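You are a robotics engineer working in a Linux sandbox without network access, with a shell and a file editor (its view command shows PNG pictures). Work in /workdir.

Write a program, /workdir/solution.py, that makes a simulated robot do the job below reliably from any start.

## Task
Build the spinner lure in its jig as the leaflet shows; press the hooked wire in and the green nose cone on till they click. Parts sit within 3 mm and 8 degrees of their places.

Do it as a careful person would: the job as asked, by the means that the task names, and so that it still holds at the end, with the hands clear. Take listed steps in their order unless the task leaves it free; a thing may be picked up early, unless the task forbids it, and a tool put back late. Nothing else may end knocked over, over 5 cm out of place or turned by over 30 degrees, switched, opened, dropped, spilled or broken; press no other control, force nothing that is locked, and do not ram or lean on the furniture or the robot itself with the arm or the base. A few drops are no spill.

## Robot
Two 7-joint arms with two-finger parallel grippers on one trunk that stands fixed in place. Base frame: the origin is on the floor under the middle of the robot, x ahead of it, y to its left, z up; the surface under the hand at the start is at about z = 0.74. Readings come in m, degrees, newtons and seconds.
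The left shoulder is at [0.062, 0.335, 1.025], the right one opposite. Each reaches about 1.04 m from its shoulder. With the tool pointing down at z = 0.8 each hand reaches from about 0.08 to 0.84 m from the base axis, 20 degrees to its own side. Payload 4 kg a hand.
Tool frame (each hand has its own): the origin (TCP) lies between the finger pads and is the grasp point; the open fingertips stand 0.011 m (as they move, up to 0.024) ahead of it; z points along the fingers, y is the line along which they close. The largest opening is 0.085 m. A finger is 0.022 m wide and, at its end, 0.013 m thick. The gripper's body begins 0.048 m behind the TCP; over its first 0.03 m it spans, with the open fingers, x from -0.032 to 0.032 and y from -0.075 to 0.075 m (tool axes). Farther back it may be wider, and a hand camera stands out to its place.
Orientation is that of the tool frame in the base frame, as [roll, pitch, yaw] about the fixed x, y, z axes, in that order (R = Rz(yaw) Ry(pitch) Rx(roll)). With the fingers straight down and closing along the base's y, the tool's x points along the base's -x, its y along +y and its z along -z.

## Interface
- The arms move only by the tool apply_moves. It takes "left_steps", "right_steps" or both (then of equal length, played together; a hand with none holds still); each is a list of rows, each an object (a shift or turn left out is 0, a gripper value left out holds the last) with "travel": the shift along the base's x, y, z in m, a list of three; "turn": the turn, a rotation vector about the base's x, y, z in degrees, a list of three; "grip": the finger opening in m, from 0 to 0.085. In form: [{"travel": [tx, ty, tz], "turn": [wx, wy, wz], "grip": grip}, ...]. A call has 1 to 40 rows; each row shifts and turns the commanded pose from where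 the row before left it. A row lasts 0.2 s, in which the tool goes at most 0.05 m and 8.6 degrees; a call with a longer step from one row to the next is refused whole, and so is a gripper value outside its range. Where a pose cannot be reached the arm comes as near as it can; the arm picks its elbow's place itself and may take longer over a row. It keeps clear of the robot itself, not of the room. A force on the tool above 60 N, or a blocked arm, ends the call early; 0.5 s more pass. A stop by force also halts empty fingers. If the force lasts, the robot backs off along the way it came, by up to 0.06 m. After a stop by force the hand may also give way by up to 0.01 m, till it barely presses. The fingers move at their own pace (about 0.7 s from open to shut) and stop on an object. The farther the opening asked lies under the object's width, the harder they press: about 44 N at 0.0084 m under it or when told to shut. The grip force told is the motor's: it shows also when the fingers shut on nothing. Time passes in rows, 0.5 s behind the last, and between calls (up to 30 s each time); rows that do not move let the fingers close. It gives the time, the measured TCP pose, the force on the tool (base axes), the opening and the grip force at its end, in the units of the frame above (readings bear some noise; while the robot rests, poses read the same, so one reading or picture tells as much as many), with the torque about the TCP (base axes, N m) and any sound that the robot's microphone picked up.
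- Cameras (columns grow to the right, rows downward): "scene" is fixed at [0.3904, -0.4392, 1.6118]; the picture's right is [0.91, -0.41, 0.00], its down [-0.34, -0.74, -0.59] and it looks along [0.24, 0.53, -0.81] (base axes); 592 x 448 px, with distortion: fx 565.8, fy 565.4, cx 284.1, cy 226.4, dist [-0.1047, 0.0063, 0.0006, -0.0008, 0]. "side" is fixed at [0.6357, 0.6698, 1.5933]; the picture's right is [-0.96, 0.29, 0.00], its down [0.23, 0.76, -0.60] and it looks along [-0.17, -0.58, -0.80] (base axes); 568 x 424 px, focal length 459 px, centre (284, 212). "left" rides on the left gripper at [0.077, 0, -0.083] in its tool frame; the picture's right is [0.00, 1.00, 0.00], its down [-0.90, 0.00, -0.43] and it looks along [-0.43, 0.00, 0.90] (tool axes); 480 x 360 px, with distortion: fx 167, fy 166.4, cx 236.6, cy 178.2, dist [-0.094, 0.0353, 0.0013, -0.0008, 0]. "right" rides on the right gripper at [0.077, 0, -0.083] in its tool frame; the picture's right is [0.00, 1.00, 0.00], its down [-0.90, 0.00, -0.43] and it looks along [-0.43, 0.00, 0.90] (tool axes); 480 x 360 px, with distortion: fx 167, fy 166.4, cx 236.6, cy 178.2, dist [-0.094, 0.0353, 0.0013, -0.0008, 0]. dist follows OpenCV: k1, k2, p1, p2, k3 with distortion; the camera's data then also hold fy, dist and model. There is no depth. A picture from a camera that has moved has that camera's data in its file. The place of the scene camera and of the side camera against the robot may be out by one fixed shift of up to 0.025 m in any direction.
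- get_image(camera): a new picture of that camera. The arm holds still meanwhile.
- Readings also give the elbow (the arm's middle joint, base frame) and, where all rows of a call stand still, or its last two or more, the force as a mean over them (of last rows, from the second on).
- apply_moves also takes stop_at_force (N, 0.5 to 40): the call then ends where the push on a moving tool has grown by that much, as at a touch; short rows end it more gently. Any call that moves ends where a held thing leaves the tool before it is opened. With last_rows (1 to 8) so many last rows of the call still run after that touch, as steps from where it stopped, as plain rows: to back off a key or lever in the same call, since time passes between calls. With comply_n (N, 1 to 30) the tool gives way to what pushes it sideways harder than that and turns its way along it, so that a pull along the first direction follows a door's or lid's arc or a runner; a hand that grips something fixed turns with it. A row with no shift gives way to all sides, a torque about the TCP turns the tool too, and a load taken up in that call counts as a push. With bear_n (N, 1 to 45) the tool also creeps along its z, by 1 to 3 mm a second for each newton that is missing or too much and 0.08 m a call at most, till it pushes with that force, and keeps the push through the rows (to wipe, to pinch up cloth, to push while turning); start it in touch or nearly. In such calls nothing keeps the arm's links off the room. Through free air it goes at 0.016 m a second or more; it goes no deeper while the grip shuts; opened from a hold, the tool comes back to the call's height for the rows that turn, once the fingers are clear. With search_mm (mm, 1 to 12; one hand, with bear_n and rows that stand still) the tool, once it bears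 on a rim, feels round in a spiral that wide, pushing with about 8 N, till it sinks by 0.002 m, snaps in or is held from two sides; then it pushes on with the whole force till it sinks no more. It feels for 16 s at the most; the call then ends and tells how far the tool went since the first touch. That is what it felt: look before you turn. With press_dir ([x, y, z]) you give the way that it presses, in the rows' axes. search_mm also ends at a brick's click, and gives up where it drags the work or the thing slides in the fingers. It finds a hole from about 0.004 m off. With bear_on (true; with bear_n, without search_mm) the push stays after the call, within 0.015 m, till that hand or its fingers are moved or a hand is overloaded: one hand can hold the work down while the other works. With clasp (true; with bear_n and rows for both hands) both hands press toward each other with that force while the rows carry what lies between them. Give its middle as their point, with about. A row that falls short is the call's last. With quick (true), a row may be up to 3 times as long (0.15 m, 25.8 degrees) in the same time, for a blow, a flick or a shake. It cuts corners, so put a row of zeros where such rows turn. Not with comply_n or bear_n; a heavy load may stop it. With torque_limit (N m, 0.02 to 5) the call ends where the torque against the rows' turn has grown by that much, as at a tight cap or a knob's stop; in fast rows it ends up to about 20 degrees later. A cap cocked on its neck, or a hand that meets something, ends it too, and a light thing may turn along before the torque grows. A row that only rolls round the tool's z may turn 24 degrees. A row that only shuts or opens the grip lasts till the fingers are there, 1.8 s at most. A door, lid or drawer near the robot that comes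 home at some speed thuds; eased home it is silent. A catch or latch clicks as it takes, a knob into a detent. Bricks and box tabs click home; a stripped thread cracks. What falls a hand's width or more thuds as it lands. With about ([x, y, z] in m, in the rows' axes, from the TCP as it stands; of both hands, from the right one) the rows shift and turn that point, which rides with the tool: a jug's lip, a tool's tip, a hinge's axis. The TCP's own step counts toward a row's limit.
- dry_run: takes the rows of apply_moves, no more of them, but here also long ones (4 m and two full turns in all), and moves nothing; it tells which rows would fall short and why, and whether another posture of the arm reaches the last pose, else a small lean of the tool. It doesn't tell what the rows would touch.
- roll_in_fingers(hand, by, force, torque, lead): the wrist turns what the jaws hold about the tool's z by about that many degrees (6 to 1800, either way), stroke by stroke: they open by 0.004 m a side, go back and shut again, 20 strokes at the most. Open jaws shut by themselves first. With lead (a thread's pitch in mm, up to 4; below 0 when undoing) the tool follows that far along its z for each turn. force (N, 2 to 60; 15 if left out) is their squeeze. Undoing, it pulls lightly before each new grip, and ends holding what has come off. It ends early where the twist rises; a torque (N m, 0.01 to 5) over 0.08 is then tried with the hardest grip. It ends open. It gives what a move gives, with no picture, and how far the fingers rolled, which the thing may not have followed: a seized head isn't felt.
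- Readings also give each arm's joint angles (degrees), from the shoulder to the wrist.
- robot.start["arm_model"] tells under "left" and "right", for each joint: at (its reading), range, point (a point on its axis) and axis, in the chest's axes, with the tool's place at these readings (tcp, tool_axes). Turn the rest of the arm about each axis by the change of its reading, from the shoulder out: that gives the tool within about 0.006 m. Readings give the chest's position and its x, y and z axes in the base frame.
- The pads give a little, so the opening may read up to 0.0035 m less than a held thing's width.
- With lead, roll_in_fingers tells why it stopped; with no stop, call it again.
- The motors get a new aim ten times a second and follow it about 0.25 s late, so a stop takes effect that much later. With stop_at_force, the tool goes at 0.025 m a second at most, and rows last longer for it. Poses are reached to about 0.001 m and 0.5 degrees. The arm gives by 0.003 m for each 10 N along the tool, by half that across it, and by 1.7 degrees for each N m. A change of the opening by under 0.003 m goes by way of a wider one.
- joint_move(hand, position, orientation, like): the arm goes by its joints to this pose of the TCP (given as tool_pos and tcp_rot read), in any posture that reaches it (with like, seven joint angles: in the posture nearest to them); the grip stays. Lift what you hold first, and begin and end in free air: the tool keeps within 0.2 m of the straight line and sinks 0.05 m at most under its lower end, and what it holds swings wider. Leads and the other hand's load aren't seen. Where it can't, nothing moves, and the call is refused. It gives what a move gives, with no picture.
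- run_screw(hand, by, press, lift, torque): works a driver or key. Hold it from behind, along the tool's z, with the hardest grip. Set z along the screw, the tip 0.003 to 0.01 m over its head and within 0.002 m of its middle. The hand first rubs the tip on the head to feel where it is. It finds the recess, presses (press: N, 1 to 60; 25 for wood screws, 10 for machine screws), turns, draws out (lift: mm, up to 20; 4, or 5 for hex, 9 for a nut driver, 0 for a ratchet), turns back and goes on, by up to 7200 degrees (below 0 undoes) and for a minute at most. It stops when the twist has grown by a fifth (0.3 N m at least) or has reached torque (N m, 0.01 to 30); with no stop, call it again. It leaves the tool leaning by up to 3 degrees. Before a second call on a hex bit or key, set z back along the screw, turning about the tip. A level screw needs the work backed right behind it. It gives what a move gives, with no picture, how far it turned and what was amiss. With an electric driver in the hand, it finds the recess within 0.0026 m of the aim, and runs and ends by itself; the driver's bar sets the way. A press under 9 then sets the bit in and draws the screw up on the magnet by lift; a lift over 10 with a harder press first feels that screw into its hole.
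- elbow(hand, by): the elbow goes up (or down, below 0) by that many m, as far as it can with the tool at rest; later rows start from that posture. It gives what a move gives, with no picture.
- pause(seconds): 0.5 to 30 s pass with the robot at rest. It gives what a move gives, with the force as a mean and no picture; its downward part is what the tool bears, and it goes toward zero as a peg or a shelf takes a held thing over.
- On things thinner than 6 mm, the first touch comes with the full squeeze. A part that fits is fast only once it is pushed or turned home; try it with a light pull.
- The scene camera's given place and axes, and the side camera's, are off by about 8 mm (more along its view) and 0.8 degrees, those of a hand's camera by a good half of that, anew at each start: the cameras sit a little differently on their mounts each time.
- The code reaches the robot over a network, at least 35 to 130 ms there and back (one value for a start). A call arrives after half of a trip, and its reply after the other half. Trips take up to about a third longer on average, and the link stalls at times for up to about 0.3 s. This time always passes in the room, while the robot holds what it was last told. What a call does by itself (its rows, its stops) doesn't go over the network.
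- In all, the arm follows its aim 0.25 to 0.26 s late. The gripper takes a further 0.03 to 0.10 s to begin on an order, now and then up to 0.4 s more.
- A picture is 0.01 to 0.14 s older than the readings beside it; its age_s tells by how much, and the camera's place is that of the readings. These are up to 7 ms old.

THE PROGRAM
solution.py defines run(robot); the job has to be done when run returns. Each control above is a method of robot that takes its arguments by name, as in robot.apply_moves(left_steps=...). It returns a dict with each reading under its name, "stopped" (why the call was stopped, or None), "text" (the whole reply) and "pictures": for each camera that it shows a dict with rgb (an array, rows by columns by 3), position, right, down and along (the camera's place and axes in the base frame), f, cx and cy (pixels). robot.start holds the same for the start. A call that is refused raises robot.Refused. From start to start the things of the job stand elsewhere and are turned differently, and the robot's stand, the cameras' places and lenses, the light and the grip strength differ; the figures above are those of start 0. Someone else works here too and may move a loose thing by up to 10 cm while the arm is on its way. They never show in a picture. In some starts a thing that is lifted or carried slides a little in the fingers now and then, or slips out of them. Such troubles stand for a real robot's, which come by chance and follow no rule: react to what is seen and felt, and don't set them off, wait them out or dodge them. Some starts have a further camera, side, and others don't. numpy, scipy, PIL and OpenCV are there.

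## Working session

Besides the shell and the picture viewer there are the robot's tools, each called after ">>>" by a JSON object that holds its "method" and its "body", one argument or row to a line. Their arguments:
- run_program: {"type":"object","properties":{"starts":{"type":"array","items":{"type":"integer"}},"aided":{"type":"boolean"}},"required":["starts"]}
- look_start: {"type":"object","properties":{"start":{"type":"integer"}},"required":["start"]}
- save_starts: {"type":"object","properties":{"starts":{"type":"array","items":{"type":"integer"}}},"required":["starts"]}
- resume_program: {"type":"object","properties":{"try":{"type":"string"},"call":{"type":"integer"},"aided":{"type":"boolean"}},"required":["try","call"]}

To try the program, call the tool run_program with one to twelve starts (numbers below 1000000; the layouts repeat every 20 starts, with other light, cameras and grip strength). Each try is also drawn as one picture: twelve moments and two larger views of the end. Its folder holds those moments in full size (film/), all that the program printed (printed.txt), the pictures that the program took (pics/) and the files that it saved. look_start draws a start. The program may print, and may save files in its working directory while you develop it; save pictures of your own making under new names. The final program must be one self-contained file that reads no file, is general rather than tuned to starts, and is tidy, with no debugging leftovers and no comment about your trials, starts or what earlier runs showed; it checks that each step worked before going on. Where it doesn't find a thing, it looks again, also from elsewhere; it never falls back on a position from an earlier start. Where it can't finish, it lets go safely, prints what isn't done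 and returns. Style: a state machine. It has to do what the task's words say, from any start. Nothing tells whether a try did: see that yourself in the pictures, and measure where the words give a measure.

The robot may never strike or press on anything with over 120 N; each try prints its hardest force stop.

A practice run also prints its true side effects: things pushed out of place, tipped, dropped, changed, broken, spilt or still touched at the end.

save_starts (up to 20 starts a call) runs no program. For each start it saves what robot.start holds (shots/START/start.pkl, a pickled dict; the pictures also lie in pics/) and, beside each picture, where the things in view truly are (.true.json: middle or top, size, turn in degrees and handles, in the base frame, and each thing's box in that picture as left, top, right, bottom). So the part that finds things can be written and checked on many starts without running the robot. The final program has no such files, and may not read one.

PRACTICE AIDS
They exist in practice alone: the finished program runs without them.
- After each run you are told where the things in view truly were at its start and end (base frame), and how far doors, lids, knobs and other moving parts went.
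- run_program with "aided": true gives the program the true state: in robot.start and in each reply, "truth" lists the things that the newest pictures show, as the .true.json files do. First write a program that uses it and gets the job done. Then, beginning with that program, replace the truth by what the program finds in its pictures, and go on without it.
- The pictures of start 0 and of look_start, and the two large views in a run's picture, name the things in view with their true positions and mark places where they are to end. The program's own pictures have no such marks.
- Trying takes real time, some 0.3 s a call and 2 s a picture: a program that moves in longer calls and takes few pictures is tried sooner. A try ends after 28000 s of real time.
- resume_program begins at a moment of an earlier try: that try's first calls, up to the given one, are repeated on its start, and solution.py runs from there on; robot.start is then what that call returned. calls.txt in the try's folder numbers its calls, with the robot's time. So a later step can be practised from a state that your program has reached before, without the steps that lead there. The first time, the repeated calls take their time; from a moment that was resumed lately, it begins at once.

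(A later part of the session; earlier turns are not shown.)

```bash
cd /workdir/dev; cat m_job.py
```

```text
# -------------------------------------------------------------------- the job

TABLE_Z = 0.74
WIRE_IN_JIG = Pose([0, BEND, 0.024], frame(UP, -EY))
HOVER, OPEN_FOR_WIRE = 0.015, 0.04
MOST_SETBACKS = 24


def seat_of(part):
    """A part's place on the finished lure, in the wire's frame."""
    below = PARTS[:PARTS.index(part)]
    return Pose([0, 0, COLLAR_HALF + 0.001 + 2 * sum(other.half for other in below) + part.half])


def about(heading, spread=25):
    return [heading, heading - spread, heading + spread]


class Builder:
    """The job as a state machine: each state is a method that returns the next, or None at the end."""

    def __init__(self, robot):
        self.room = Room(TABLE_Z)
        self.arms = self.left, self.right = Arm(robot, "left", self.room), Arm(robot, "right", self.room)
        self.left.other, self.right.other = self.right, self.left
        self.todo, self.places = [WIRE, *PARTS], {}
        self.tried, self.laid, self.doubts, self.setbacks = [], [], [], 0
        self.board = self.jig = self.leaflets = self.wire = self.ground = self.blades = None
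        self.views = {}

    @property
    def thing(self):
        return self.todo[0]

    @property
    def on_wire(self):
        """Whether the next part was last seen on the standing wire, or over it."""
        pose = self.places.get(self.thing)
        return bool(self.wire and pose and pose.p[2] > self.wire.p[2] and norm((pose.p - self.wire.p)[:2]) < 0.03)

    @property
    def clicked(self):
        """Whether a click has been heard since the work on the next thing began."""
        return any("snap" in arm.sounds for arm in self.arms)

    def run(self):
        state = self.find_workplace
        while state is not None:
            try:
                state = state()
            except Exception as trouble:
                print(f"Setback: {trouble}.")
                state = None if state in (self.give_up, self.finish) else self.again(self.recover)

    def again(self, state):
        """A state that repeats some work, as long as there have not been too many such."""
        self.setbacks += 1
        return state if self.setbacks <= MOST_SETBACKS else self.give_up

    # -- states that find things

    def find_workplace(self):
        """Look over the table from high up for the leaflets, the jig and the parts board."""
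        self.room.put("low things", Pose([0.7, 0, TABLE_Z]), [1.1, 2.4, 0.14])
        self.room.put("tall things", Pose([0.9, 0, TABLE_Z]), [0.6, 2.4, 0.56])
        self.views = {arm: [arm.look()] for arm in self.arms}
        for x, y, z in ((0.45, 0.3, 1.12), (0.38, 0.2, 1.05), (0.42, 0.45, 1.15)):
            for arm, side in zip(self.arms, (1, -1)):
                arm.go(Pose([x, side * y, z], leaning(-90 * side, 25)))
                self.views[arm].append(arm.look())
            views = self.views[self.left] + self.views[self.right]
            self.note_leaflets(find_leaflets(views, TABLE_Z))
            jig = find_jig(views, TABLE_Z)
            self.board = jig and find_board(views, jig, TABLE_Z)
            if self.board and self.leaflets:
                break
        else:
            raise Trouble("the board, the jig or the leaflet is not to be seen")
        del self.room.boxes["low things"]
        self.room.put("parts", Pose([0.55, 0, TABLE_Z]), [0.8, 2.4, 0.08])
        self.room.put("tall things", Pose([jig.p[0] + 0.52, jig.p[1] - 0.85, TABLE_Z]), [0.6, 1.0, 0.56])
        self.note_jig(jig)
        return self.calibrate_hands

    def calibrate_hands(self):
        """Find from the board's edges how each hand's camera sits."""
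        middle = self.board.p
        self.park(self.left)
        for offset, heading, slants in ((-0.13, 135, (0, 12)), (-0.1, 85, (32, 22)), (-0.15, 45, (8, 0))):
            self.views[self.right] += self.right.look_at(
                middle + offset * EY, (0.23, 0.27), about(heading, 15), slants, (10,))
        self.park(self.right)
        scan = self.scan()
        self.views[self.left] += scan
        for arm in (self.right, self.left):
            board, misfit = calibrate(arm, self.views[arm], self.board)
            if misfit > 0.6:
                raise Trouble(f"the {arm.side} camera does not show the board's edges plainly")
        views = self.views[self.left] + self.views[self.right]
        self.note_leaflets([fit_leaflet(views, leaflet) for leaflet in self.leaflets])
        self.refit_jig(views)
        self.note_board(facing_holder(scan, board), scan)
        return self.locate

    def locate(self):
        """Look closely at the next thing where it was last seen."""
        if self.thing not in self.places:
            return self.search
        guess, board = self.places[self.thing], self.board
        views = self.thing.inspect(self.left, guess, self.ground)
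        if len(views) < 2:
            self.park(self.left)
            views += self.thing.inspect(self.right, guess, self.ground)
            self.park(self.right)
        views = views or self.look_round(guess)
        if not views:
            return self.search
        if min(board_sides(views, board), default=1) < 0.3:
            self.survey()
            if norm(self.board.p - board.p) > 0.008:
                return self.again(self.locate)
        pose, plain = self.thing.fit(views, guess, self.ground)
        if plain < (0.7 if self.doubts_at(guess) else 1):
            self.doubts.append(guess.p)
            return self.search
        self.places[self.thing] = pose
        if self.on_wire:
            return self.again(self.accept if self.in_seat(self.thing, pose) else self.pick)
        return self.pick if plain >= 1 or self.laid else self.set_aside

    def search(self):
        """Look for the next thing round its last place, then all over the table."""
        thing, last = self.thing, self.places.pop(self.thing, None)
        if last is not None and self.doubts_at(last) < 2:
            self.note_places(self.look_round(last), [thing])
        if thing not in self.places:
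            views = self.survey()
            if thing not in self.places or self.doubts_at(self.places[thing]) > 1:
                self.note_places(views + self.scan_wider(), [thing])
        if thing not in self.places:
            self.setbacks += 6
            raise Trouble(f"the {thing.name} is not to be seen")
        return self.again(self.locate)

    # -- states that take things

    def pick(self):
        """Take the next thing with the left hand, in a way that serves for fitting it."""
        thing, pose = self.thing, self.places[self.thing]
        if thing is CONE and angle(pose.z, UP) > 15 and len(self.laid) < 3 and not self.on_wire:
            return self.set_aside
        plan = self.handing_plan if thing is WIRE else self.threading_plan
        grasp = reachable(self.left, self.weighed(thing.grasps), 5.5 + 1.5 * len(self.tried),
                          lambda grasp: plan(self.held_by(grasp), grasp.q)[0])
        if grasp is None:
            return self.set_aside
        self.take(self.left, grasp)
        return self.hand_over if thing is WIRE else self.thread

    def set_aside(self):
        """Carry a thing that lies awkwardly to a free place on the board, and stand it up there."""
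        grasps = self.weighed(self.thing.carrying_grasps)
        for grasp in grasps:
            grasp.cost += layings(self.thing, self.held_by(grasp), grasp.narrowest)[0][0]
        for limit, arm in itertools.product((14, 40), self.arms):
            self.park(arm.other)
            grasp = reachable(arm, grasps, limit)
            if grasp is not None:
                self.take(arm, grasp)
                self.lay_down(arm)
                self.park(self.right)
                return self.again(self.locate)
        self.setbacks += 6
        raise Trouble(f"the fingers have no way to the {self.thing.name}")

    def hand_over(self):
        """The right hand takes the wire by its tip, along its shaft."""
        left, right = self.arms
        _, offer, left_q, hold, right_q = self.handing_plan(left.held, left.q)
        if offer is None:
            raise Trouble("the hands cannot meet")
        left.go(left.tool_for(offer), left_q)
        right.grip(OPEN_FOR_WIRE)
        right.go((offer @ hold).moved(0.05 * offer.z), right_q)
        views = [left.look(), right.look()]
        right.shift(0.03 * frame(offer.z, UP)[:, 0])
        wire = self.refit_load(left, views + [right.look()])
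        goal = wire @ hold
        right.settle(goal.moved(0.04 * wire.z))
        try:
            if not right.creep(right.aim.moved(-0.04 * wire.z), 0.004):
                raise Trouble("the right hand met something on its way to the wire")
            right.settle(goal)
            right.take(WIRE, wire, 2 * WIRE_RADIUS, 2 * WIRE_RADIUS)
        except Trouble:
            right.release(OPEN_FOR_WIRE)
            right.shift(0.05 * wire.z)
            raise
        left.release(left.gap + 0.024)
        left.shift(-0.06 * left.pose.z)
        self.park(left, 0.0)
        return self.insert

    # -- states that build

    def insert(self):
        """Stand the wire in the jig's slot and press it in till it clicks."""
        right, depth = self.right, -WIRE_FOOT - WIRE_IN_JIG.p[2]
        for attempt in range(4):
            hover = (self.jig @ WIRE_IN_JIG).moved((depth + HOVER) * UP)
            if attempt == 0:
                right.go(right.tool_for(hover.moved(0.012 * UP)))
            right.settle(right.tool_for(hover))
            views = self.watch_slot(hover)
            self.refit_load(right, [right.look(), *views])
            if not self.refit_jig(views):
                continue
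            seated = self.jig @ WIRE_IN_JIG
            right.settle(right.tool_for(seated.moved((depth + 0.003) * UP)))
            if not right.shift(-0.012 * UP, 0.001, stop_at_force=4):
                right.shift((seated.p[2] + 0.004 - right.load.p[2]) * UP, 0.002, stop_at_force=7)
            right.check_hold()
            if right.load.p[2] < seated.p[2] + 0.008 and self.press(right, 16):
                right.release(0.02)
                right.shift(0.06 * UP)
                self.note_wire(seated)
                return self.next_thing
            right.shift((hover.p[2] - right.load.p[2]) * UP, 0.005)
        raise Trouble("the wire does not click into the jig")

    def check_wire(self):
        """See whether the wire, which has left the hand over the jig, stands in the slot."""
        views = self.watch_slot(self.wire)
        self.refit_jig(views)
        seated = self.jig @ WIRE_IN_JIG
        wire, score = fit_wire(views, seated, 0.003, (3, 3, 3), hook=False)
        if score < 0.2:
            self.forget_wire()
            return self.search
        self.note_wire(seated if self.clicked else wire)
        return self.next_thing if self.clicked else self.tamp

    def thread(self):
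        """Bring the part over the wire's tip, and feel it onto the wire."""
        part, left = self.thing, self.left
        _, turned, q = self.threading_plan(left.held, left.q)
        if turned is None:
            raise Trouble(f"the {part.name} cannot be brought over the wire")

        def over_tip(height):
            return left.tool_for(self.wire @ Pose((WIRE_TIP + height + part.half) * UP, turned))

        left.carry(over_tip(2 * HOVER), q)
        for attempt in range(3):
            left.settle(over_tip(HOVER))
            left.check_hold()
            views = self.watch(heading_of(left.pose.z) + 180) + [left.look()]
            if not self.refit_wire(views, seat_of(part).p[2] - part.half):
                self.park(self.right)
                return self.again(self.thread)
            if angle(self.refit_load(left, views, attempt > 0).z, UP) > 15:
                left.rise()
                return self.again(self.thread)
            left.settle(over_tip(0.0025), 0.3 * MM)
            left.feel_down()
            left.check_hold()
            *aside, height = self.wire.into(left.load.p)
            if self.clicked or (norm(aside) < 0.0035 and height - part.half < WIRE_TIP - 0.0035):
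                return self.press_cone if part is CONE else self.slide_down
            left.shift((over_tip(HOVER).p[2] - left.pose.p[2]) * UP, 0.005)
        raise Trouble(f"the {part.name} does not go onto the wire")

    def slide_down(self):
        """Lower the threaded part along the wire, and let it go."""
        left, seat = self.left, self.wire @ seat_of(self.thing)
        if left.load.p[2] > seat.p[2] + 0.005:
            left.creep(left.aim.moved((seat.p[2] + 0.0015 - left.load.p[2]) * UP), 0.004, (4, 5, 7))
        self.let_go_at_wire()
        return self.check

    def press_cone(self):
        """Turn the cone's eye into line with the slot, and press the cone onto the wire's tip till it clicks."""
        left = self.left
        cone = fit_eye([left.look()], left.load.moved((self.wire.p - left.load.p) * [0.5, 0.5, 0]), CONE.half)
        if abs(self.skew(cone)) > 5.5:
            left.line(Pose(cone.p, turn(UP, -self.skew(cone))) @ left.aim.moved(-cone.p))
        self.press(left, 18)
        self.let_go_at_wire()
        return self.check

    def tamp(self):
        """Press with the right hand's shut fingers on the top of the wire or the cone, which has yet to click."""
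        right, height = self.right, WIRE_TIP if self.thing is WIRE else seat_of(CONE).p[2] + CONE.half + 0.006
        over = self.wire.out(height * UP) + (tip_reach(0) + 0.04) * UP
        self.park(self.left)
        right.prepare(0)
        if right.go_cheapest([(0, Pose(over, leaning(heading, 0))) for heading in ALL_ROUND], 0.008) is None:
            raise Trouble(f"the right hand does not get over the {self.thing.name}")
        right.settle(right.aim.moved(-0.025 * UP))
        right.shift(-0.014 * UP, 0.001, stop_at_force=4)
        self.press(right, 25)
        right.shift(0.05 * UP)
        self.park(right)
        if self.thing is WIRE:
            return self.again(self.check_wire)
        return self.check if self.clicked else self.again(self.pick)

    def check(self):
        """See that the part sits in its place on the wire."""
        part = self.thing
        pose = self.seated(part, [self.right.look(), self.left.look()])
        if pose is None:
            self.park(self.left, 0.0)
            views = self.watch(90) + [self.left.look()]
            self.refit_wire(views, seat_of(part).p[2] + part.half)
            pose = self.seated(part, views)
        if pose is None:
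            self.park(self.right)
            return self.locate
        self.places[part] = pose
        return self.accept

    def accept(self):
        """Go on from a part that has been seen in its place, to what else must be true of it."""
        self.note_wire(self.wire)
        if self.thing is CONE and not self.clicked:
            return self.check_eye
        return self.check_blades if self.thing.keyed else self.next_thing

    def check_eye(self):
< truncated lines 331-432 >
...INS)] + [
            balls_at(pose, thing.balls) for thing, pose in self.places.items() if thing is not self.thing])

    def seen_jig(self, views):
        """The jig's pose in new pictures, or None."""
        if not views:
            return None
        jig, seen = fit_jig(views, self.jig, 0.005)
        return jig if seen > 0.8 else find_jig(views, TABLE_Z)

    def refit_jig(self, views):
        """Measure the jig's place anew. Tells whether it was about where it had been."""
        before, jig = self.jig, self.seen_jig(views)
        if jig is None:
            raise Trouble("the jig is not to be seen")
        self.note_jig(jig)
        return norm(jig.p - before.p) < 0.012

    def refit_wire(self, views, bare):
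        """Measure the place of the standing wire, which is bare above a height. Tells whether it has about stayed."""
        before, jig = self.wire, self.seen_jig(views)
        wire, seen = fit_shaft(views, jig @ WIRE_IN_JIG if jig else before, bare + 0.002)
        if jig is None and seen < 0.5:
            raise Trouble("the wire in the jig is not to be seen")
        self.note_wire(wire)
        return norm(wire.p - before.p) < 0.012

    def refit_load(self, arm, views, may_have_rolled=True):
        """Measure anew how a hand holds its thing, where the pictures show it, and give the thing's pose."""
        arm.check_hold()
        arm.hold(arm.thing.fit_held(views, arm.load, arm.pose if may_have_rolled else None) or arm.load)
        return arm.load

    def in_seat(self, part, pose):
        """Whether a pose is the part's place on the wire."""
        return norm((pose.p - (self.wire @ seat_of(part)).p) * [1, 1, 0.5]) < 0.004

    def seated(self, part, views):
        """The part's pose if the pictures show it in its place on the wire, else None."""
        pose = part.fit_seated(views, self.wire @ seat_of(part))
        return pose if pose and self.in_seat(part, pose) else None

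    def doubts_at(self, pose):
        """How often a close look has failed to show the next thing at a place."""
        return sum(norm((pose.p - doubt)[:2]) < 0.008 for doubt in self.doubts)

    def skew(self, pose):
        """By how many degrees a part on the wire is turned out of line with the slot."""
        return (heading_of(pose.x) - heading_of(self.wire.x) + 90) % 180 - 90

    # -- looking

    def look_round(self, pose):
        """Pictures from three sides of the table round a place."""
        return [view for heading in (-90, -20, 50) for view in self.left.look_at(
            [*pose.p[:2], TABLE_Z], (0.24, 0.28, 0.33), about(heading), (15, 5, 25), (15,))]

    def scan(self):
        """Pictures of the board and of the table round it."""
        stops = ((0.13, -90, 17), (0, -90, 17), (-0.15, -90, 17), (-0.08, -25, 25), (0.08, 10, 0))
        views = [view for offset, heading, slant in stops for view in self.left.look_at(
            self.board.p + offset * EY, (0.26, 0.3), about(heading, 12), (slant, slant / 2), (15,))]
        return views or [self.left.look()]

    def survey(self):
        """Find the board and the loose things anew, and give the pictures."""
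        views = self.scan()
        board = fit_board(views, find_board(views, self.jig, TABLE_Z) or self.board)
        self.note_board(max(half_turns(board), key=lambda board: board.x @ self.board.x), views)
        return views

    def scan_wider(self):
        """Pictures of the table round the jig and far from the board, by both hands."""
        views = []
        for arm, middle, shifts in ((self.left, self.board.p, itertools.product((-0.17, 0.2), (-0.12, 0.15))),
                                    (self.left, self.jig.p, ((0.12, 0.05), (-0.12, 0.05))),
                                    (self.right, self.jig.p, ((0.13, -0.03), (0, -0.15), (-0.13, -0.06)))):
            self.park(arm.other)
            for shift in shifts:
                views += arm.look_at([*(middle[:2] + shift), TABLE_Z], (0.26, 0.3), ALL_ROUND, (10, 25), (15,))
        self.park(self.right)
        return views

    def watch_slot(self, wire):
        """Up to two pictures by the left hand of the jig and of a wire that is upright in or over its slot."""
        points = np.vstack([wire.out([[BEND, 0, -0.05], [0, 0, 0.04]]), self.jig.p])
        return [view for side in (1, -1) for view in self.left.look_at(
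            points, (0.16, 0.19), heading_of(wire.x) + side * np.array([40, 52, 28, 64]), (55, 45, 35))]

    def watch(self, heading):
        """Up to two pictures of the wire's tip by the right hand, from either side of a heading."""
        points = self.wire.out([[0, 0, WIRE_TIP], [0, 0, WIRE_TIP + 0.045], [0, 0, -0.04]])
        views = []
        for turns in ([38, 26, 50, 14, 0, -20, -40, -60, 70], [-76, -64, -52, -40, 64, 52, 40]):
            views += self.right.look_at(points, (0.17, 0.2), heading + np.array(turns), (60, 50, 40), (12, 22))
            heading = heading_of(views[0].camera.z) if views else heading + 38
        return views

    def seen_from_above(self, part, slants, rises):
        """The pose of a part on the wire, measured from over it."""
        wanted = (self.wire @ seat_of(part)).p, (0.16, 0.19), ALL_ROUND, slants, rises
        self.left.rise()
        views = self.left.look_at(*wanted) + [self.right.look()]
        if len(views) < 2:
            self.park(self.left)
            views += self.right.look_at(*wanted)
            self.park(self.right)
        pose = self.seated(part, views)
        if pose is None:
            raise Trouble(f"the {part.name} is not to be seen on the wire")
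        return pose

    # -- plans

    def weighed(self, maker):
        """The grasps that a maker gives for the next thing, with a higher cost for those like one that was tried."""
        grasps = maker(Room(TABLE_Z) if self.on_wire else self.room, self.places[self.thing], self.neighbours())
        for grasp, tried in itertools.product(grasps, self.tried):
            grasp.cost += 2 * (norm(grasp.pose.p - tried.p) < 0.012 and norm(turn_between(grasp.pose.R, tried.R)) < 25)
        return grasps

    def held_by(self, grasp):
        """How the hand would hold the next thing."""
        return self.thing.gripped(grasp.pose.inv() @ self.places[self.thing], grasp.narrowest)

    def handing_plan(self, held, near):
        """How to hand over a wire that is held like this: cost, wire pose, left posture, right hold and posture."""
        best = (np.inf, None, None, None, None)
        for heading, slant in itertools.product(about(-90), (45, 35, 55)):
            offer = Pose(self.jig.p + [0, 0.09, 0.085], frame(bearing(heading, slant), UP) @ frame(UP, -held.R[2]).T)
            left, right = self.left.imagined(self.left.q, 0.012), self.right.imagined(self.right.q, OPEN_FOR_WIRE)
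            left.q, cost = left.posture(offer @ held.inv(), near=near)
            if left.q is None or cost > best[0]:
                continue
            right.other = left
            for way in (1, -1):
                hold = Pose([0, 0, WIRE_TIP - 0.008], frame(-UP, way * EX))
                q, more = right.posture((offer @ hold).moved(0.05 * offer.z), 0.005)
                near = None if q is None else right.kin.refined(q, offer @ hold)
                if near is not None and right.clearance(near, reaching=True) > -0.008 and cost + more < best[0]:
                    best = (cost + more, offer, left.q, hold, q)
        return best

    def threading_plan(self, held, near):
        """How to thread a part that is held like this: cost, the part's axes on the wire, and the posture."""
        part, best = self.thing, (np.inf, None, None)
        lean = heading_of(self.wire.x) + heading_of(held.R[2])
        for yaw in (0, 180) if part.keyed else [heading - lean for heading in about(-90)]:
            turned = turn(UP, yaw)
            tool = self.wire @ Pose([0, 0, WIRE_TIP + 2 * HOVER + part.half], turned) @ held.inv()
            q, cost = self.left.posture(tool, 0.004, near, part.width)
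            cost += (angle(level(lean + yaw), -EY) / 40) ** 2
            if cost < best[0]:
                best = (cost, turned, q)
        return best

    # -- moves

    def park(self, arm, beyond=0.25):
        """Take a hand out of the other's way, to its own side of the workplace."""
        side, y = (1, self.board.p[1]) if arm is self.left else (-1, self.jig.p[1])
        for x, z in ((0.38, 1.0), (0.33, 1.08), (0.45, 1.12)):
            pose = Pose([x, y + side * beyond, z], leaning(-70 * side, 20))
            if norm(arm.pose.p - pose.p) < 0.01:
                return
            q, _ = arm.posture(pose, 0.02, arm.q)
            if q is not None:
                return arm.go(pose, q)

    def approach(self, arm, grasp):
        """Bring the opened hand over a grasp."""
        self.tried.append(grasp.pose)
        arm.prepare(grasp.opening)
        arm.go(grasp.above, grasp.q)

    def take(self, arm, grasp):
        """Come down on the next thing, shut the fingers on it and lift it."""
        thing, pose = self.thing, self.places[self.thing]
        self.approach(arm, grasp)
        seen = thing.fit_held([arm.look()], pose)
        if (seen is None or norm((seen.p - pose.p) * [1, 1, 0.4]) > 0.005) and not self.doubts_at(pose):
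            self.doubts.append(pose.p)
            raise Trouble(f"the {thing.name} no longer lies where it was seen")
        if arm.creep(grasp.pose.moved(0.008 * UP), 0.005):
            arm.settle(grasp.pose.moved(0.008 * UP))
            if not arm.creep(arm.aim.moved(-0.008 * UP), 0.002) or arm.force[2] > 1.8:
                arm.shift(0.0007 * UP)
        if norm(arm.pose.p - grasp.pose.p) > 0.003:
            raise Trouble(f"the fingers met something over the {thing.name}")
        arm.take(thing, pose, grasp.narrowest, grasp.width)
        low = arm.aim
        if any(arm.pull(lift) > 1.8 for lift in (0.006, 0.006)):
            arm.line(low)
            self.pull_free(arm)
        to_tip = WIRE_TIP - self.wire.into(pose.p)[2] if self.on_wire else 0
        arm.line(low.moved(max(0.06, to_tip + 0.03) * UP))
        arm.check_hold()

    def pull_free(self, arm):
        """Pull the gripped thing off a pin that it sticks on, while the other hand's fingers hold the board down."""
        helper, others, lift, options = arm.other, self.neighbours(), 0.04 * UP, []
        for spot in self.board.out(level_grid((-0.06, -0.1), (0.061, 0.101), 0.004, 0.02).reshape(-1, 3)):
            way = arm.load.p - spot
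            for turned, tilt in itertools.product(about(heading_of(way), 35), (-15, -30, -45, 45)):
                axes = leaning(turned + 180 * (tilt < 0), tilt)
                low = Pose(spot - tip_reach(0) * axes[:, 2], axes)
                if 0.06 < norm(way) < 0.16 and hand_room(low, [0], others) > 0.006:
                    options.append((20 * norm(spot - self.board.p) + 10 * norm(way) + abs(tilt) / 30, low.moved(lift)))
        helper.prepare(0)
        above = helper.go_cheapest(options, 0.004, helper.gets_down(lift))
        if above is None or not helper.creep(above.moved(0.004 * UP - lift), 0.005):
            arm.release(arm.gap + LET_GO)
            raise Trouble(f"the {self.thing.name} sticks to the board, and the other hand has no way to hold that")
        helper.rows([{}] * 8, bear_n=12, bear_on=True, press_dir=[0, 0, -1])
        helper.aim = helper.pose
        arm.shift(0.02 * UP, 0.001)
        helper.shift(lift)
        self.park(helper)

    def press(self, arm, most):
        """Press down in small steps till there is a click, and take the push off again. Tells whether there was."""
        for _ in range(24):
            if self.clicked or arm.force[2] > most:
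                break
            arm.shift(-0.001 * UP)
        arm.shift((arm.pose.p[2] - arm.aim.p[2]) * UP)
        return self.clicked

    def let_go_at_wire(self):
        """Open the left hand and draw it back from the wire."""
        arm = self.left
        back = -level(heading_of(arm.pose.z))
        self.places[arm.thing] = arm.load
        arm.release(arm.gap + 0.016)
        arm.shift(0.03 * back + 0.012 * UP, 0.01)
        arm.shift(0.035 * back + 0.03 * UP)

    def free_hands(self):
        for arm in self.arms:
            if arm.thing is not None:
                self.places[arm.thing] = arm.load
            if arm.thing is not None and not arm.has_hold():
                arm.release(arm.width + 0.012)
            arm.rise()
        for arm in self.arms:
            if arm.thing is not None:
                self.lay_down(arm)

    def free_spots(self):
        """Spots on the board and on the table beside the jig, each with a cost. What has not served costs more."""
        obstacles = np.vstack([self.board.out(HOLDER_PLACE)] + [
            pose.out(thing.balls[:, :3]) for thing, pose in self.places.items() if thing is not self.thing])
        on_board = self.board.out(level_grid((-0.025, -0.11), (0.026, 0.091), 0, 0.025).reshape(-1, 3))
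        on_table = level_grid(self.jig.p[:2] - [0, 0.15], self.jig.p[:2] + 0.16, TABLE_Z, 0.03).reshape(-1, 3)
        on_table = on_table[np.min(self.room.distances(on_table, ["parts"])[1:], 0) > 0.05]
        found = []
        for spots, cost in ((on_board, 0), (on_table, 10 * norm(on_table - self.board.p) + 1.5)):
            costs = cost + 100 * np.maximum(0.07 - norm(spots[:, None] - obstacles).min(1), 0)
            for laid in self.laid:
                costs += 3 * (norm(spots - laid) < 0.035) + 3 * (np.abs(spots[:, 2] - laid[2]) < MM)
            found += [(costs[i], spots[i]) for i in np.argsort(costs, kind="stable")[:18:3]]
        return found

    def lay_down(self, arm):
        """Put the held thing on a free spot, as near as may be to how it should lie."""
        thing, others, lift = arm.thing, self.neighbours(), 0.045 * UP
        self.park(arm.other)
        for _ in range(3):
            options, spots = [], {}
            for (cost, tool), (more, spot), heading in itertools.product(layings(thing, arm.held, arm.gap)[:3],
                                                                         self.free_spots(), ALL_ROUND):
                low = Pose(spot, turn(UP, heading)) @ tool
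                if hand_room(low, [arm.gap + LET_GO], others) > 0.003:
                    options.append((3 * cost + more, low.moved(lift)))
                    spots[options[-1][1]] = spot
            above = arm.go_cheapest(options, 0.002, arm.gets_down(lift))
            if above is None:
                raise Trouble(f"there is no way to lay the {thing.name} down")
            self.laid.append(spots[above])
            if arm.creep(above.moved(0.008 * UP - lift), 0.005):
                arm.creep(arm.aim.moved(-0.0085 * UP), 0.001, (2.5, 3))
                break
            arm.rise()
        self.places[thing] = arm.load
        arm.release(arm.gap + LET_GO)
        arm.shift(-0.015 * arm.pose.z, 0.005)
        arm.rise()


def run(robot):
    Builder(robot).run()
```

```bash
cd /workdir/dev; sed -n 325,440p m_job.py
```

```text
        self.note_wire(self.wire)
        if self.thing is CONE and not self.clicked:
            return self.check_eye
        return self.check_blades if self.thing.keyed else self.next_thing

    def check_eye(self):
        """See whether the cone, which is on the wire and has yet to click, has its eye along the slot."""
        self.places[CONE] = self.seen_from_above(CONE, (0, 10), (32, 20, 5))
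        return self.again(self.tamp if abs(self.skew(self.places[CONE])) < 5.5 else self.pick)

    def check_blades(self):
        """See that the propeller, which spins freely on the wire, lies along the slot."""
        self.blades = self.seen_from_above(PROPELLER, (14, 24), (22, 10))
        in_line = abs(self.skew(self.blades)) < 4 + min(self.setbacks / 4, 2.5)
        return self.next_thing if in_line else self.again(self.straighten)

    def straighten(self):
        """Close the fingers loosely round one of the propeller's blades, which turns it toward the slot's line."""
        left, skew = self.left, self.skew(self.blades)
        heading = heading_of(self.blades.x) - np.clip(skew + 1.5 * np.sign(skew), -30, 30)
        wanted = Pose((self.wire @ seat_of(PROPELLER)).p, turn(UP, heading))
        grasp = reachable(left, PROPELLER.guiding_grasps(wanted), 12)
        if grasp is None:
            raise Trouble("the fingers have no way to the propeller's blades")
        self.approach(left, grasp)
        if left.creep(grasp.pose, 0.005):
            left.settle(grasp.pose)
            left.grip(grasp.width)
            left.grip(grasp.opening)
        left.line(grasp.above, 0.015)
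        return self.check_blades

    def next_thing(self):
        print(f"The {self.thing.name} is in place.")
        self.places.pop(self.todo.pop(0), None)
        self.tried, self.laid, self.setbacks = [], [], 0
        self.left.sounds = self.right.sounds = ""
        self.doubts.clear()
        self.left.rise()
        self.park(self.right)
        return self.locate if self.todo else self.finish

    # -- states that recover and end

    def recover(self):
        """Lay down what the hands hold, and take up the job again."""
        right = self.right
        if right.thing is WIRE and not right.has_hold() and norm((right.load.p - self.jig.p)[:2]) < 0.025:
            self.note_wire(self.jig @ WIRE_IN_JIG)
        self.free_hands()
        if self.ground is None:
            return self.find_workplace
        for arm in self.arms:
            self.park(arm)
        if not self.todo:
            return self.finish
        if self.thing is WIRE and self.wire:
            return self.check_wire
        return self.check if self.on_wire else self.locate

    def give_up(self):
        print("Not done: " + ", ".join(f"fitting the {thing.name}" for thing in self.todo) + ".")
        self.free_hands()

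    def finish(self):
        print("The lure is built.")
        self.park(self.left)

    # -- what is known of the room

    def note_board(self, board, views):
        self.board, self.ground = board, Ground(board, self.jig, TABLE_Z, self.doubts)
        self.room.put("board", board.moved(-BOARD_SIZE[2] / 2 * UP), BOARD_SIZE + 0.001)
        self.room.put("holder", board @ Pose(HOLDER_PLACE), HOLDER_SIZE + 0.002)
        self.note_places(views, self.todo)

    def note_leaflets(self, leaflets):
        self.leaflets = leaflets
        body = Pose(LEAFLET_LEAN @ (LEAFLET_SIZE * [0.5, 0, 0.5]), LEAFLET_LEAN)
        self.room.put_screens([leaflet @ body for leaflet in leaflets], LEAFLET_SIZE + 0.012)

    def note_jig(self, jig):
        self.jig = jig
        self.room.put("plate", jig.moved((PLATE_SIZE[2] / 2 - JIG_HEIGHT) * UP), PLATE_SIZE - 0.001)
        self.room.put("block", jig.moved(-JIG_HEIGHT / 2 * UP), [0.03, 0.06, JIG_HEIGHT])

    def note_wire(self, wire):
        self.wire = wire
        self.note_jig(wire @ WIRE_IN_JIG.inv())
        cone = 0.017 * (self.thing is CONE and self.on_wire)
        self.room.put("hook", wire @ Pose([0.008, 0, 0.005]), [0.044, 0.028, 0.06])
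        self.room.put("shaft", wire.moved((0.075 + cone / 2) * UP), [0.02, 0.02, 0.08 + cone])
        if PROPELLER not in self.todo[1:]:
            self.room.put("blades", wire @ seat_of(PROPELLER), [0.06, 0.028, 0.022])

    def forget_wire(self):
        self.wire = None
        del self.room.boxes["hook"], self.room.boxes["shaft"]

    def note_places(self, views, things):
        for thing in things:
            pose = thing.find(views, self.ground) if views else None
            if pose is not None:
                self.places[thing] = pose

    def neighbours(self):
        """Balls that cover the other loose things and the board's pins."""
        return np.vstack([balls_at(self.board, PINS)] + [
            balls_at(pose, thing.balls) for thing, pose in self.places.items() if thing is not self.thing])

    def seen_jig(self, views):
        """The jig's pose in new pictures, or None."""
        if not views:
            return None
        jig, seen = fit_jig(views, self.jig, 0.005)
        return jig if seen > 0.8 else find_jig(views, TABLE_Z)
```

```bash
cd /workdir/dev; cat l_things.py k_grasp.py
```

```text
# ------------------------------------------------------------ the lure's things
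# Each can be found in pictures, fitted near a guess (lying or held), and grasped.


class Wire:
    name, balls = "hooked wire", WIRE_BALLS

    def find(self, views, ground):
        return next((pose for pose, score in find_wire(views, ground) if score > 0.22), None)

    def inspect(self, arm, guess, ground):
        """Close pictures of the thing where it lies."""
        points = guess.out([[0.005, 0, 0.02], [0, 0, WIRE_TIP], [BEND, 0, WIRE_FOOT], [2 * BEND, 0, 0]])
        crosswise = [heading_of(guess.z) + side + off for off in (0, -25, 25, -45, 45) for side in (90, -90)]
        return (arm.look_at(points, (0.17, 0.2), crosswise, (-38, -26), (15, 28))
                + arm.look_at(points, (0.16, 0.2), ALL_ROUND, (5, 15)))

    def fit(self, views, guess, ground):
        """The pose where it lies near a guess, and how plain that is in the pictures: from 1 up it is sure."""
        first = fit_wire(views, guess, 0.003, (4, 2, 8), ground=ground)
        second = fit_wire(views, first[0], 0.003, (2, 2, 8), ground=ground)
        pose, score = max(first, second, key=lambda result: result[1])
        sunk = max(ground.table_z + WIRE_RADIUS - pose.out(WIRE_TIP * UP)[2], 0)
        return Pose(pose.p, swing(pose.z, WIRE_TIP * pose.z + sunk * UP) @ pose.R), score / 0.28

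    def fit_held(self, views, guess, tool=None):
        """The pose near a close guess. The pads of a tool that holds the wire keep it in their plane."""
        if tool is None:
            pose, score = fit_wire(views, guess, 0.003, (2, 2, 4))
        else:
            pads, endwise = np.abs(tool.y @ guess.R), abs(tool.z @ guess.z) > 0.7
            pose, score = fit_wire(views, guess, 0.003 - 0.0022 * pads, (*(0.6 + 4 * pads[:2]), 15 if endwise else 0.1),
                                   endwise, guess.into(tool.out(0.012 * UP))[2])
        return pose if score > 0.1 else None

    def gripped(self, held, gap):
        """The pose in the tool frame that the fingers bring the thing to as they shut to a gap."""
        return Pose(held.p * [1, 0, 1], swing(held.z, held.z * [1, 0, 1]) @ held.R)

    def unrest(self, axes):
        """The cost of laying the thing down with these axes."""
        return np.arcsin(np.abs(axes[2])) @ [2, 0, 7]

    def grasps(self, room, pose, others, heights=(0.005, 0, 0.022, -0.022, 0.03, 0.04, 0.05, 0.06)):
        """Grasps from above on the collar or the shaft, which leave its tip free."""
        hook = balls_at(pose, WIRE_BALLS[WIRE_BALLS[:, 0] > 0.004] - [0, 0, 0, 0.002])
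        return [grasp for along in heights for way in (1, -1)
                for grasp in pinch(room, np.vstack([others, hook]), pose.out([0, 0, along]), frame(-UP, way * pose.z),
                                   2 * (COLLAR_RADIUS if abs(along) < 0.015 else WIRE_RADIUS), pad_spots(0.008),
                                   25 * abs(along))]

    def carrying_grasps(self, room, pose, others):
        return self.grasps(room, pose, others) + self.grasps(room, pose, others, (0.07, 0.08, 0.09, 0.1))


class Part:
    """A part that is threaded on: rings (height, radius) of its shape and its grip height in mm, and its colour."""

    reversible, keyed, bored_through, slipperiness = False, False, True, 8

    def __init__(self, name, rings, grip, tint=None, hues=None):
        self.name, self.tint, self.hues = name, tint, hues
        heights, self.radii = np.array(rings).T * MM
        self.half = heights[-1] / 2
        self.levels, self.grip = heights - self.half, grip * MM - self.half
        self.width = 2 * self.radii.max()
        self.reach = np.hypot(self.levels, self.radii).max()
        self.balls = np.array([[*level(a)[:2] * (r - 0.004), np.clip(z, 0.003 - self.half, self.half - 0.003), 0.004]
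                               for z in np.linspace(-self.half, self.half, 5) for a in range(0, 360, 36)
                               for r in [np.interp(z * 0.85, self.levels, self.radii)]])

    def tinted(self, rgb):
        """Above 0 where the picture has this part's colour."""
        return rgb @ np.array(self.tint, np.float32)

    def coloured(self, rgb):
        smooth = blur(rgb, 0.6)
        hue = (cv2.cvtColor(smooth, cv2.COLOR_RGB2HSV)[..., 0] + 60) % 360 - 60
        return (self.tinted(smooth) > 1.5) & (hue > self.hues[0]) & (hue < self.hues[1])

    def patches(self, rgb):
        mask = cv2.morphologyEx(self.coloured(rgb).astype(np.uint8), cv2.MORPH_CLOSE, np.ones((3, 3)))
        return ndimage.label(ndimage.binary_fill_holes(mask))[0]

    def extent(self, slopes):
        """How far the part reaches along directions whose parts along its bore are given."""
        slopes = np.asarray(slopes)[..., None]
        return (self.levels * slopes + self.radii * np.sqrt(np.clip(1 - slopes ** 2, 0, 1))).max(-1)

    def find(self, views, ground):
        rivals = [part for part in PARTS if part.tint == self.tint == YELLOWISH and part is not self]
        return next((pose for pose, share in find_round(views, self, ground)
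                     if share > 0.5 and all(fit_round(views, rival, pose, 0.01)[1] < share for rival in rivals)), None)

    def inspect(self, arm, guess, ground):
        views = arm.look_at(guess.p, (0.14, 0.16, 0.19), ALL_ROUND, (-40, -28), (12, 25))
        views += arm.look_at(guess.p, (0.14, 0.16, 0.19), ALL_ROUND, (0, 12), (32, 20, 5))
        pose, plain = self.fit(views, guess, ground) if views else (guess, 0)
        if plain > 0.7 and angle(pose.z, UP) > 12:
            ways = (0, 180) if abs(pose.z[2]) < 0.4 else (180 * (pose.z[2] < 0),)
            headings = [heading_of(pose.z) + way + off for off in (0, -30, 30, -60, 60) for way in ways]
            views += arm.look_at(pose.p, (0.14, 0.17), headings, (-42, -28), (12, 25))
        return views

    def fit(self, views, guess, ground):
        pose, share = fit_round(views, self, guess, 0.004)
        return self.resting(pose, ground), share / 0.6

    def resting(self, pose, ground):
        """The pose, set right onto the table or the board where it about stands or lies on one."""
        if not self.reversible and 0 < pose.z[2] < 0.28:
            return Pose(pose.p, swing(pose.z, pose.z * [1, 1, 0]) @ pose.R)
        foot = pose.p[2] - self.half
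        error = foot - ground.under(foot)
        return pose.moved(-error * UP) if abs(error) < 0.003 and abs(pose.z[2]) > 0.999 else pose

    def fit_held(self, views, guess, tool=None):
        def unlikely(axes):
            """Between the pads of a tool, a part rolls about the line along which they close."""
            lean = angle(axes, guess.z) / 10
            if tool is None or len(views) < 2:
                return 12 * lean ** 2
            return 0.8 * np.log1p(lean ** 2) + ((axes - guess.z) @ tool.y / 0.13) ** 2

        pose, share = fit_round(views, self, guess, np.array([0.003, 0.003, 0.001 * len(views)]), unlikely)
        return pose if share > 0.5 else None

    def fit_seated(self, views, seat):
        return self.fit_held(views, seat)

    def gripped(self, held, gap):
        flip = turn(EX, 180 * (self.reversible and held.z[2] > 0))
        return Pose(held.p - held.out([0, 0, self.grip]) * EY, held.R @ flip)

    def unrest(self, axes):
        lean = angle(axes[:, 2] * (np.sign(axes[2, 2]) if self.reversible else 1), UP)
        return 6 * min(lean / np.degrees(np.arctan2(self.radii[0], self.half)), 1.6) ** 2

    def holds(self, pose):
        """Headings in the part's frame from which the fingers may come, with the width and a cost for each."""
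        return [(heading_of(pose.R[2]) + heading, self.width, 0) for heading in range(0, 360, 15)]

    def grasps(self, room, pose, others, tilts=((38, 0), (50, 1), (62, 2))):
        """Grasps from which the part can be threaded: the fingers lean against its bore and end above its foot."""
        grasps = []
        for end in [pose, pose @ Pose([0, 0, 0], turn(EX, 180))][:1 + self.reversible]:
            for (heading, width, cost), (tilt, more) in itertools.product(self.holds(end), tilts):
                axes = end.R @ leaning(heading, tilt)
                if axes[2, 2] < -0.4 and abs(axes[2, 1]) < 0.4:
                    deepest = min((self.grip + self.half - 0.0012) / bearing(0, tilt).sum(), 0.008)
                    grasps += pinch(room, others, end.out([0, 0, self.grip]), axes, width, pad_spots(deepest, True),
                                    cost + more + 6 * abs(axes[2, 1]))
        return grasps

    def rough_grasps(self, room, pose, others):
        """Grasps that do to carry the part to a better place."""
        grasps, balls = [], balls_at(pose, self.balls)
        for heading in range(0, 360, 10):
            closing = level(heading + 90)
            spread, slope = (balls[:, :3] - pose.p) @ closing, abs(closing @ pose.z)
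            low, high = (spread - balls[:, 3]).min(), (spread + balls[:, 3]).max()
            for tilt in (0, 10, -10, 17, -17, 30, -30, 45, -45, 55, 63):
                grasps += pinch(room, others, pose.p + (low + high) / 2 * closing, leaning(heading, tilt), high - low,
                                ANY_SPOTS, 1 + self.slipperiness * min(slope, 1.3 - slope))
        for grasp in grasps:
            grasp.narrowest = min(grasp.width, self.width, 2 * self.half)
        return grasps

    def carrying_grasps(self, room, pose, others):
        """Grasps from which the part can be stood up, and rough ones."""
        tilts = [(tilt, 0) for tilt in (0, 20, 45, 62, 70, 76, 82, 90, 110)]
        return self.grasps(room, pose, others, tilts) + self.rough_grasps(room, pose, others)


class Bead(Part):
    reversible, slipperiness = True, 2

    def __init__(self, name, diameter, height, tint, hues):
        rings = [(z + height / 2, np.sqrt(diameter ** 2 / 4 - z * z)) for z in np.linspace(-height / 2, height / 2, 11)]
        super().__init__(name, rings, height / 2, tint, hues)


class Cone(Part):
    keyed, bored_through = True, False

    def __init__(self):
        super().__init__("nose cone", [(0, 7.2), (11, 7.3), (15, 6.3), (18, 4.9), (21, 3.0)], 7, GREENISH, (80, 170))
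        self.balls = np.vstack([self.balls, [0, 0, self.half + 0.003, 0.003]])

    def fit(self, views, guess, ground):
        pose, plain = super().fit(views, guess, ground)
        return fit_eye(views, pose, self.half), plain

    def fit_held(self, views, guess, tool=None):
        pose = super().fit_held(views, guess, tool)
        seen = pose and fit_eye(views, pose, self.half)
        return Pose(pose.p, frame(pose.z, pose.x + seen.x)) if pose and angle(pose.x, seen.x) < 6 else seen


class Propeller(Part):
    reversible, keyed = True, True

    def __init__(self):
        super().__init__("propeller", [(0, HUB_RADIUS / MM), (2 * HUB_HALF / MM, HUB_RADIUS / MM)], HUB_HALF / MM)
        self.balls = np.vstack([self.balls, np.column_stack([BLADE_POINTS, np.full(len(BLADE_POINTS), 0.001)])])

    def find(self, views, ground):
        return next((pose for pose, score in find_propeller(views, ground) if score > 0.25), None)

    def fit(self, views, guess, ground):
        starts = [guess @ Pose([0, 0, 0], turn(EX, roll)) for roll in (0, -25, 25, -55, 55, 90)]
        pose, score = max((fit_propeller(views, start) for start in starts), key=lambda result: result[1])
        if score < 0.33:
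            found = find_propeller(views, ground.round(guess.p, 0.045))
            pose, score = max([(pose, score), *found], key=lambda result: result[1])
        if angle(pose.z, UP) < 11:
            pose = Pose(pose.p, swing(pose.z, UP) @ pose.R)
        return self.resting(pose, ground), score / 0.33

    def fit_held(self, views, guess, tool=None):
        pose, score = fit_propeller(views, guess, np.array([0.002, 0.001, 0.0007]), 3, 3)
        bore = guess.z if min(angle(pose.z, guess.z), angle(pose.z, -guess.z)) < 18 else pose.z
        above = [view for view in views if angle(view.camera.p - pose.p, bore) < 35 and view.sees(pose.p[None], 0)[0]]
        blades = fit_propeller(above, pose, 0.0007, 2, 2)[0].x if 0 < len(above) < len(views) else pose.x
        return Pose(pose.p, frame(bore, blades)) if score > 0.2 else None

    def fit_seated(self, views, seat):
        """On the wire it may have spun to any heading."""
        pose, _ = max((fit_propeller(views, seat @ Pose([0, 0, 0], turn(UP, heading)), 0.001, 3, 1)
                       for heading in range(-90, 90, 15)), key=lambda result: result[1])
        return self.fit_held(views, Pose(seat.p, frame(seat.z, pose.x)))

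    def gripped(self, held, gap):
        if gap > HUB_RADIUS:
            return super().gripped(held, gap) if abs(held.p[0]) < 0.013 else held
        side = -np.sign(held.p @ held.x)
        middle, face = held.out([side * BLADE_MIDDLE, 0, 0]), held.R @ turn(EX, side * BLADE_PITCH) @ UP
        return Pose(middle * [1, 0, 1], swing(face, np.sign(face[1]) * EY)) @ Pose(held.p - middle, held.R)

    def holds(self, pose):
        return [(0, self.width, 0), (180, self.width, 0), (90, 2 * BLADE_TIP, 5), (270, 2 * BLADE_TIP, 5)]

    def rough_grasps(self, room, pose, others):
        """Grasps across a blade, the steeper the better. The fingers may turn it till it lies flat between them."""
        grasps = []
        for side, way, out, lean in itertools.product((-1, 1), (0, 180), (0, 0.007), (0, -14, 14)):
            chord = pose.R @ turn(EX, side * BLADE_PITCH) @ EY
            axes = leaning(heading_of(pose.x) + way, 0) @ turn(EX, lean)
            point = pose.out([side * (BLADE_MIDDLE + out), 0, 0]) + 0.002 * chord[2] * chord
            flat = abs(chord @ axes[:, 1])
            grasps += pinch(room, others, point, axes, 0.001 + (0.016 - 0.004 * abs(chord[2])) * flat,
                            pad_spots(0.0045), 2 * flat + 80 * out + abs(lean) / 14)
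        for grasp in grasps:
            grasp.narrowest = 0.0008
        return grasps

    def guiding_grasps(self, pose):
        """Loose grasps that bring a blade of the threaded propeller to where this pose has it."""
        grasps, gap = [], 0.015
        for inward in heading_of(pose.x) + np.array([0, 180]):
            tips = pose.p - 0.026 * level(inward) - 0.007 * UP
            for way, tilt, cost in ((0, 15, 0), (180, -15, 0), (0, 28, 1)):
                axes = leaning(inward + way, tilt)
                grasps.append(Grasp(Pose(tips - tip_reach(gap) * axes[:, 2], axes), 0.052, gap, cost))
        return grasps


REDDISH, YELLOWISH, GREENISH = (0.8, -1.25, 0), (0.2, 0.27, -1), (-0.85, 1, -0.4)
WIRE, PROPELLER, CONE = Wire(), Propeller(), Cone()
PARTS = [
    Part("orange skirt", [(0, 13.2), (3, 13.2), (10, 11.8), (18, 9.6), (26, 7.2)], 7, REDDISH, (12, 31)),
    Part("brass body", [(0, 7.6), (4, 8.9), (9, 9.4), (15, 9.1), (22, 7.9), (28, 6.0)], 11, YELLOWISH, (29, 65)),
    Bead("red bead", 18, 15, REDDISH, (-25, 12)),
    PROPELLER,
    Bead("yellow bead", 16, 13, YELLOWISH, (33, 65)),
    CONE,
]


# --------------------------------------------------------------------- grasps

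LET_GO = 0.009


def finger_points(gap):
    """Points in the tool frame on the ends of both fingers."""
    end = [(x, y, 0) for x in np.linspace(-0.011, 0.011, 7) for y in (0, 0.005, 0.01)]
    flanks = [(x, y, z) for x in (-0.011, 0, 0.011)
              for y, z in ((0.013, 0.004), (0.013, 0.02), (0, 0.02), (0.016, 0.035))]
    return np.array([[x, side * (gap / 2 + y), tip_reach(gap) - z] for side in (-1, 1) for x, y, z in end + flanks])


def pad_spots(deepest, corner=False):
    """Spots on the pads (off their middle, and back from their ends) down their middle or toward a corner."""
    depths = np.arange(deepest, 0.0008, -0.0002)
    return np.column_stack([(depths - 0.011) * corner, depths])


def inset(spots):
    """How far spots lie within the pads."""
    return np.minimum(0.011 - np.abs(spots[..., 0]), spots[..., 1])


ANY_SPOTS = np.array([(aside, depth) for aside in (0, 3, -3, 5, -5, 7, -7, 8, -8, 9, -9)
                      for depth in (8, 6, 5, 4, 3.3, 2.7, 2.1, 1.5, 1)]) * MM
ANY_SPOTS = ANY_SPOTS[np.argsort(-inset(ANY_SPOTS).round(5), kind="stable")]


def hand_room(pose, gaps, balls):
    """How far the hand stays from some balls, at these openings."""
    local, least = pose.into(balls[:, :3])[:, None], np.inf
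    for gap in gaps:
        middles, half = finger_boxes(gap)
        rest = hand_balls(gap)[4:]
        distances = np.hstack([box_distance(local - middles, half), norm(local - rest[:, :3]) - rest[:, 3]])
        least = min(least, (distances.min(1) - balls[:, 3]).min())
    return least


class Grasp:
    """A way to take a thing: the tool's pose, the opening to come with and the width that is gripped."""

    def __init__(self, pose, opening, width, cost):
        self.pose, self.opening, self.cost = pose, opening, cost
        self.width = self.narrowest = width
        self.above, self.q = pose.moved(0.05 * UP), None


def pinch(room, others, point, axes, width, spots, cost=0.0):
    """A list with the best grasp of a point with these tool axes, empty where the fingers have no room.

    The point comes to the first of some spots on the pads that the room allows. others are balls
    that the hand should keep clear of.
    """
    grasps, room = [], room.near(point, 0.06 + width / 2)
    places = point - np.column_stack([spots[:, 0], np.zeros(len(spots)), tip_reach(width) - spots[:, 1]]) @ axes.T
    for spare, more in ((0.016, 0), (0.011, 0.6), (0.007, 1.1)):
        if grasps and grasps[-1].cost < cost + more:
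            break
        gaps = np.linspace(width, width + spare, 3)
        fingers = np.vstack([finger_points(gap) for gap in gaps]) @ axes.T
        clear = room.distance(places[:, None] + fingers, room.screens).min(1) > 1.5 * MM
        if clear.any():
            pose, hold = Pose(places[clear.argmax()], axes), inset(spots[clear.argmax()])
            free = min(hand_room(pose, gaps, others), room.distance(pose.p + fingers).min() + 0.0025, 0.004)
            grasps.append(Grasp(pose, width + spare, width,
                                cost + more + 10 * max(1 - hold / 0.004, 0) ** 2 + 6 * (1 - free / 0.004) ** 2))
    return sorted(grasps, key=lambda grasp: grasp.cost)[:1]


def reachable(arm, grasps, limit, onward=lambda grasp: 0.0):
    """The cheapest grasp that the arm reaches, or None; onward tells the cost of what has to follow it."""
    best, least = None, np.inf
    for grasp in sorted(grasps, key=lambda grasp: grasp.cost):
        if grasp.cost > min(least - 0.3, limit):
            break
        grasp.q, cost = arm.posture(grasp.above, 0.002, gap=grasp.opening)
        if grasp.q is None or grasp.cost + cost > least:
            continue
        low = arm.kin.refined(grasp.q, grasp.pose)
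        if low is None or arm.clearance(low, grasp.opening, reaching=True) < 0.001:
            continue
        cost += grasp.cost + onward(grasp)
        if cost < least:
            best, least = grasp, cost
    return best


def layings(thing, held, gap):
    """Tool poses that set a held thing down on the origin, each with a cost, the cheapest first."""
    options, hand = [], hand_balls(gap + LET_GO)[4:]
    fingers = np.vstack([finger_points(gap), finger_points(gap + LET_GO)])
    for axis, lean in [(EY, lean) for lean in range(-70, 71, 5)] + [(EX, lean) for lean in range(-40, 41, 5) if lean]:
        tool = Pose([0, 0, 0], turn(axis, lean) @ leaning(0, 0))
        balls = balls_at(tool @ held, thing.balls)
        foot = (balls[:, 2] - balls[:, 3]).min()
        lowest = min(foot, tool.out(fingers)[:, 2].min(), (tool.out(hand[:, :3])[:, 2] - hand[:, 3]).min() - 0.002)
        options.append((thing.unrest((tool @ held).R) + 700 * (foot - lowest) + abs(lean) / 60,
                        tool.moved(-np.array([*balls[:, :2].mean(0), lowest]))))
    return sorted(options, key=lambda option: option[0])
```

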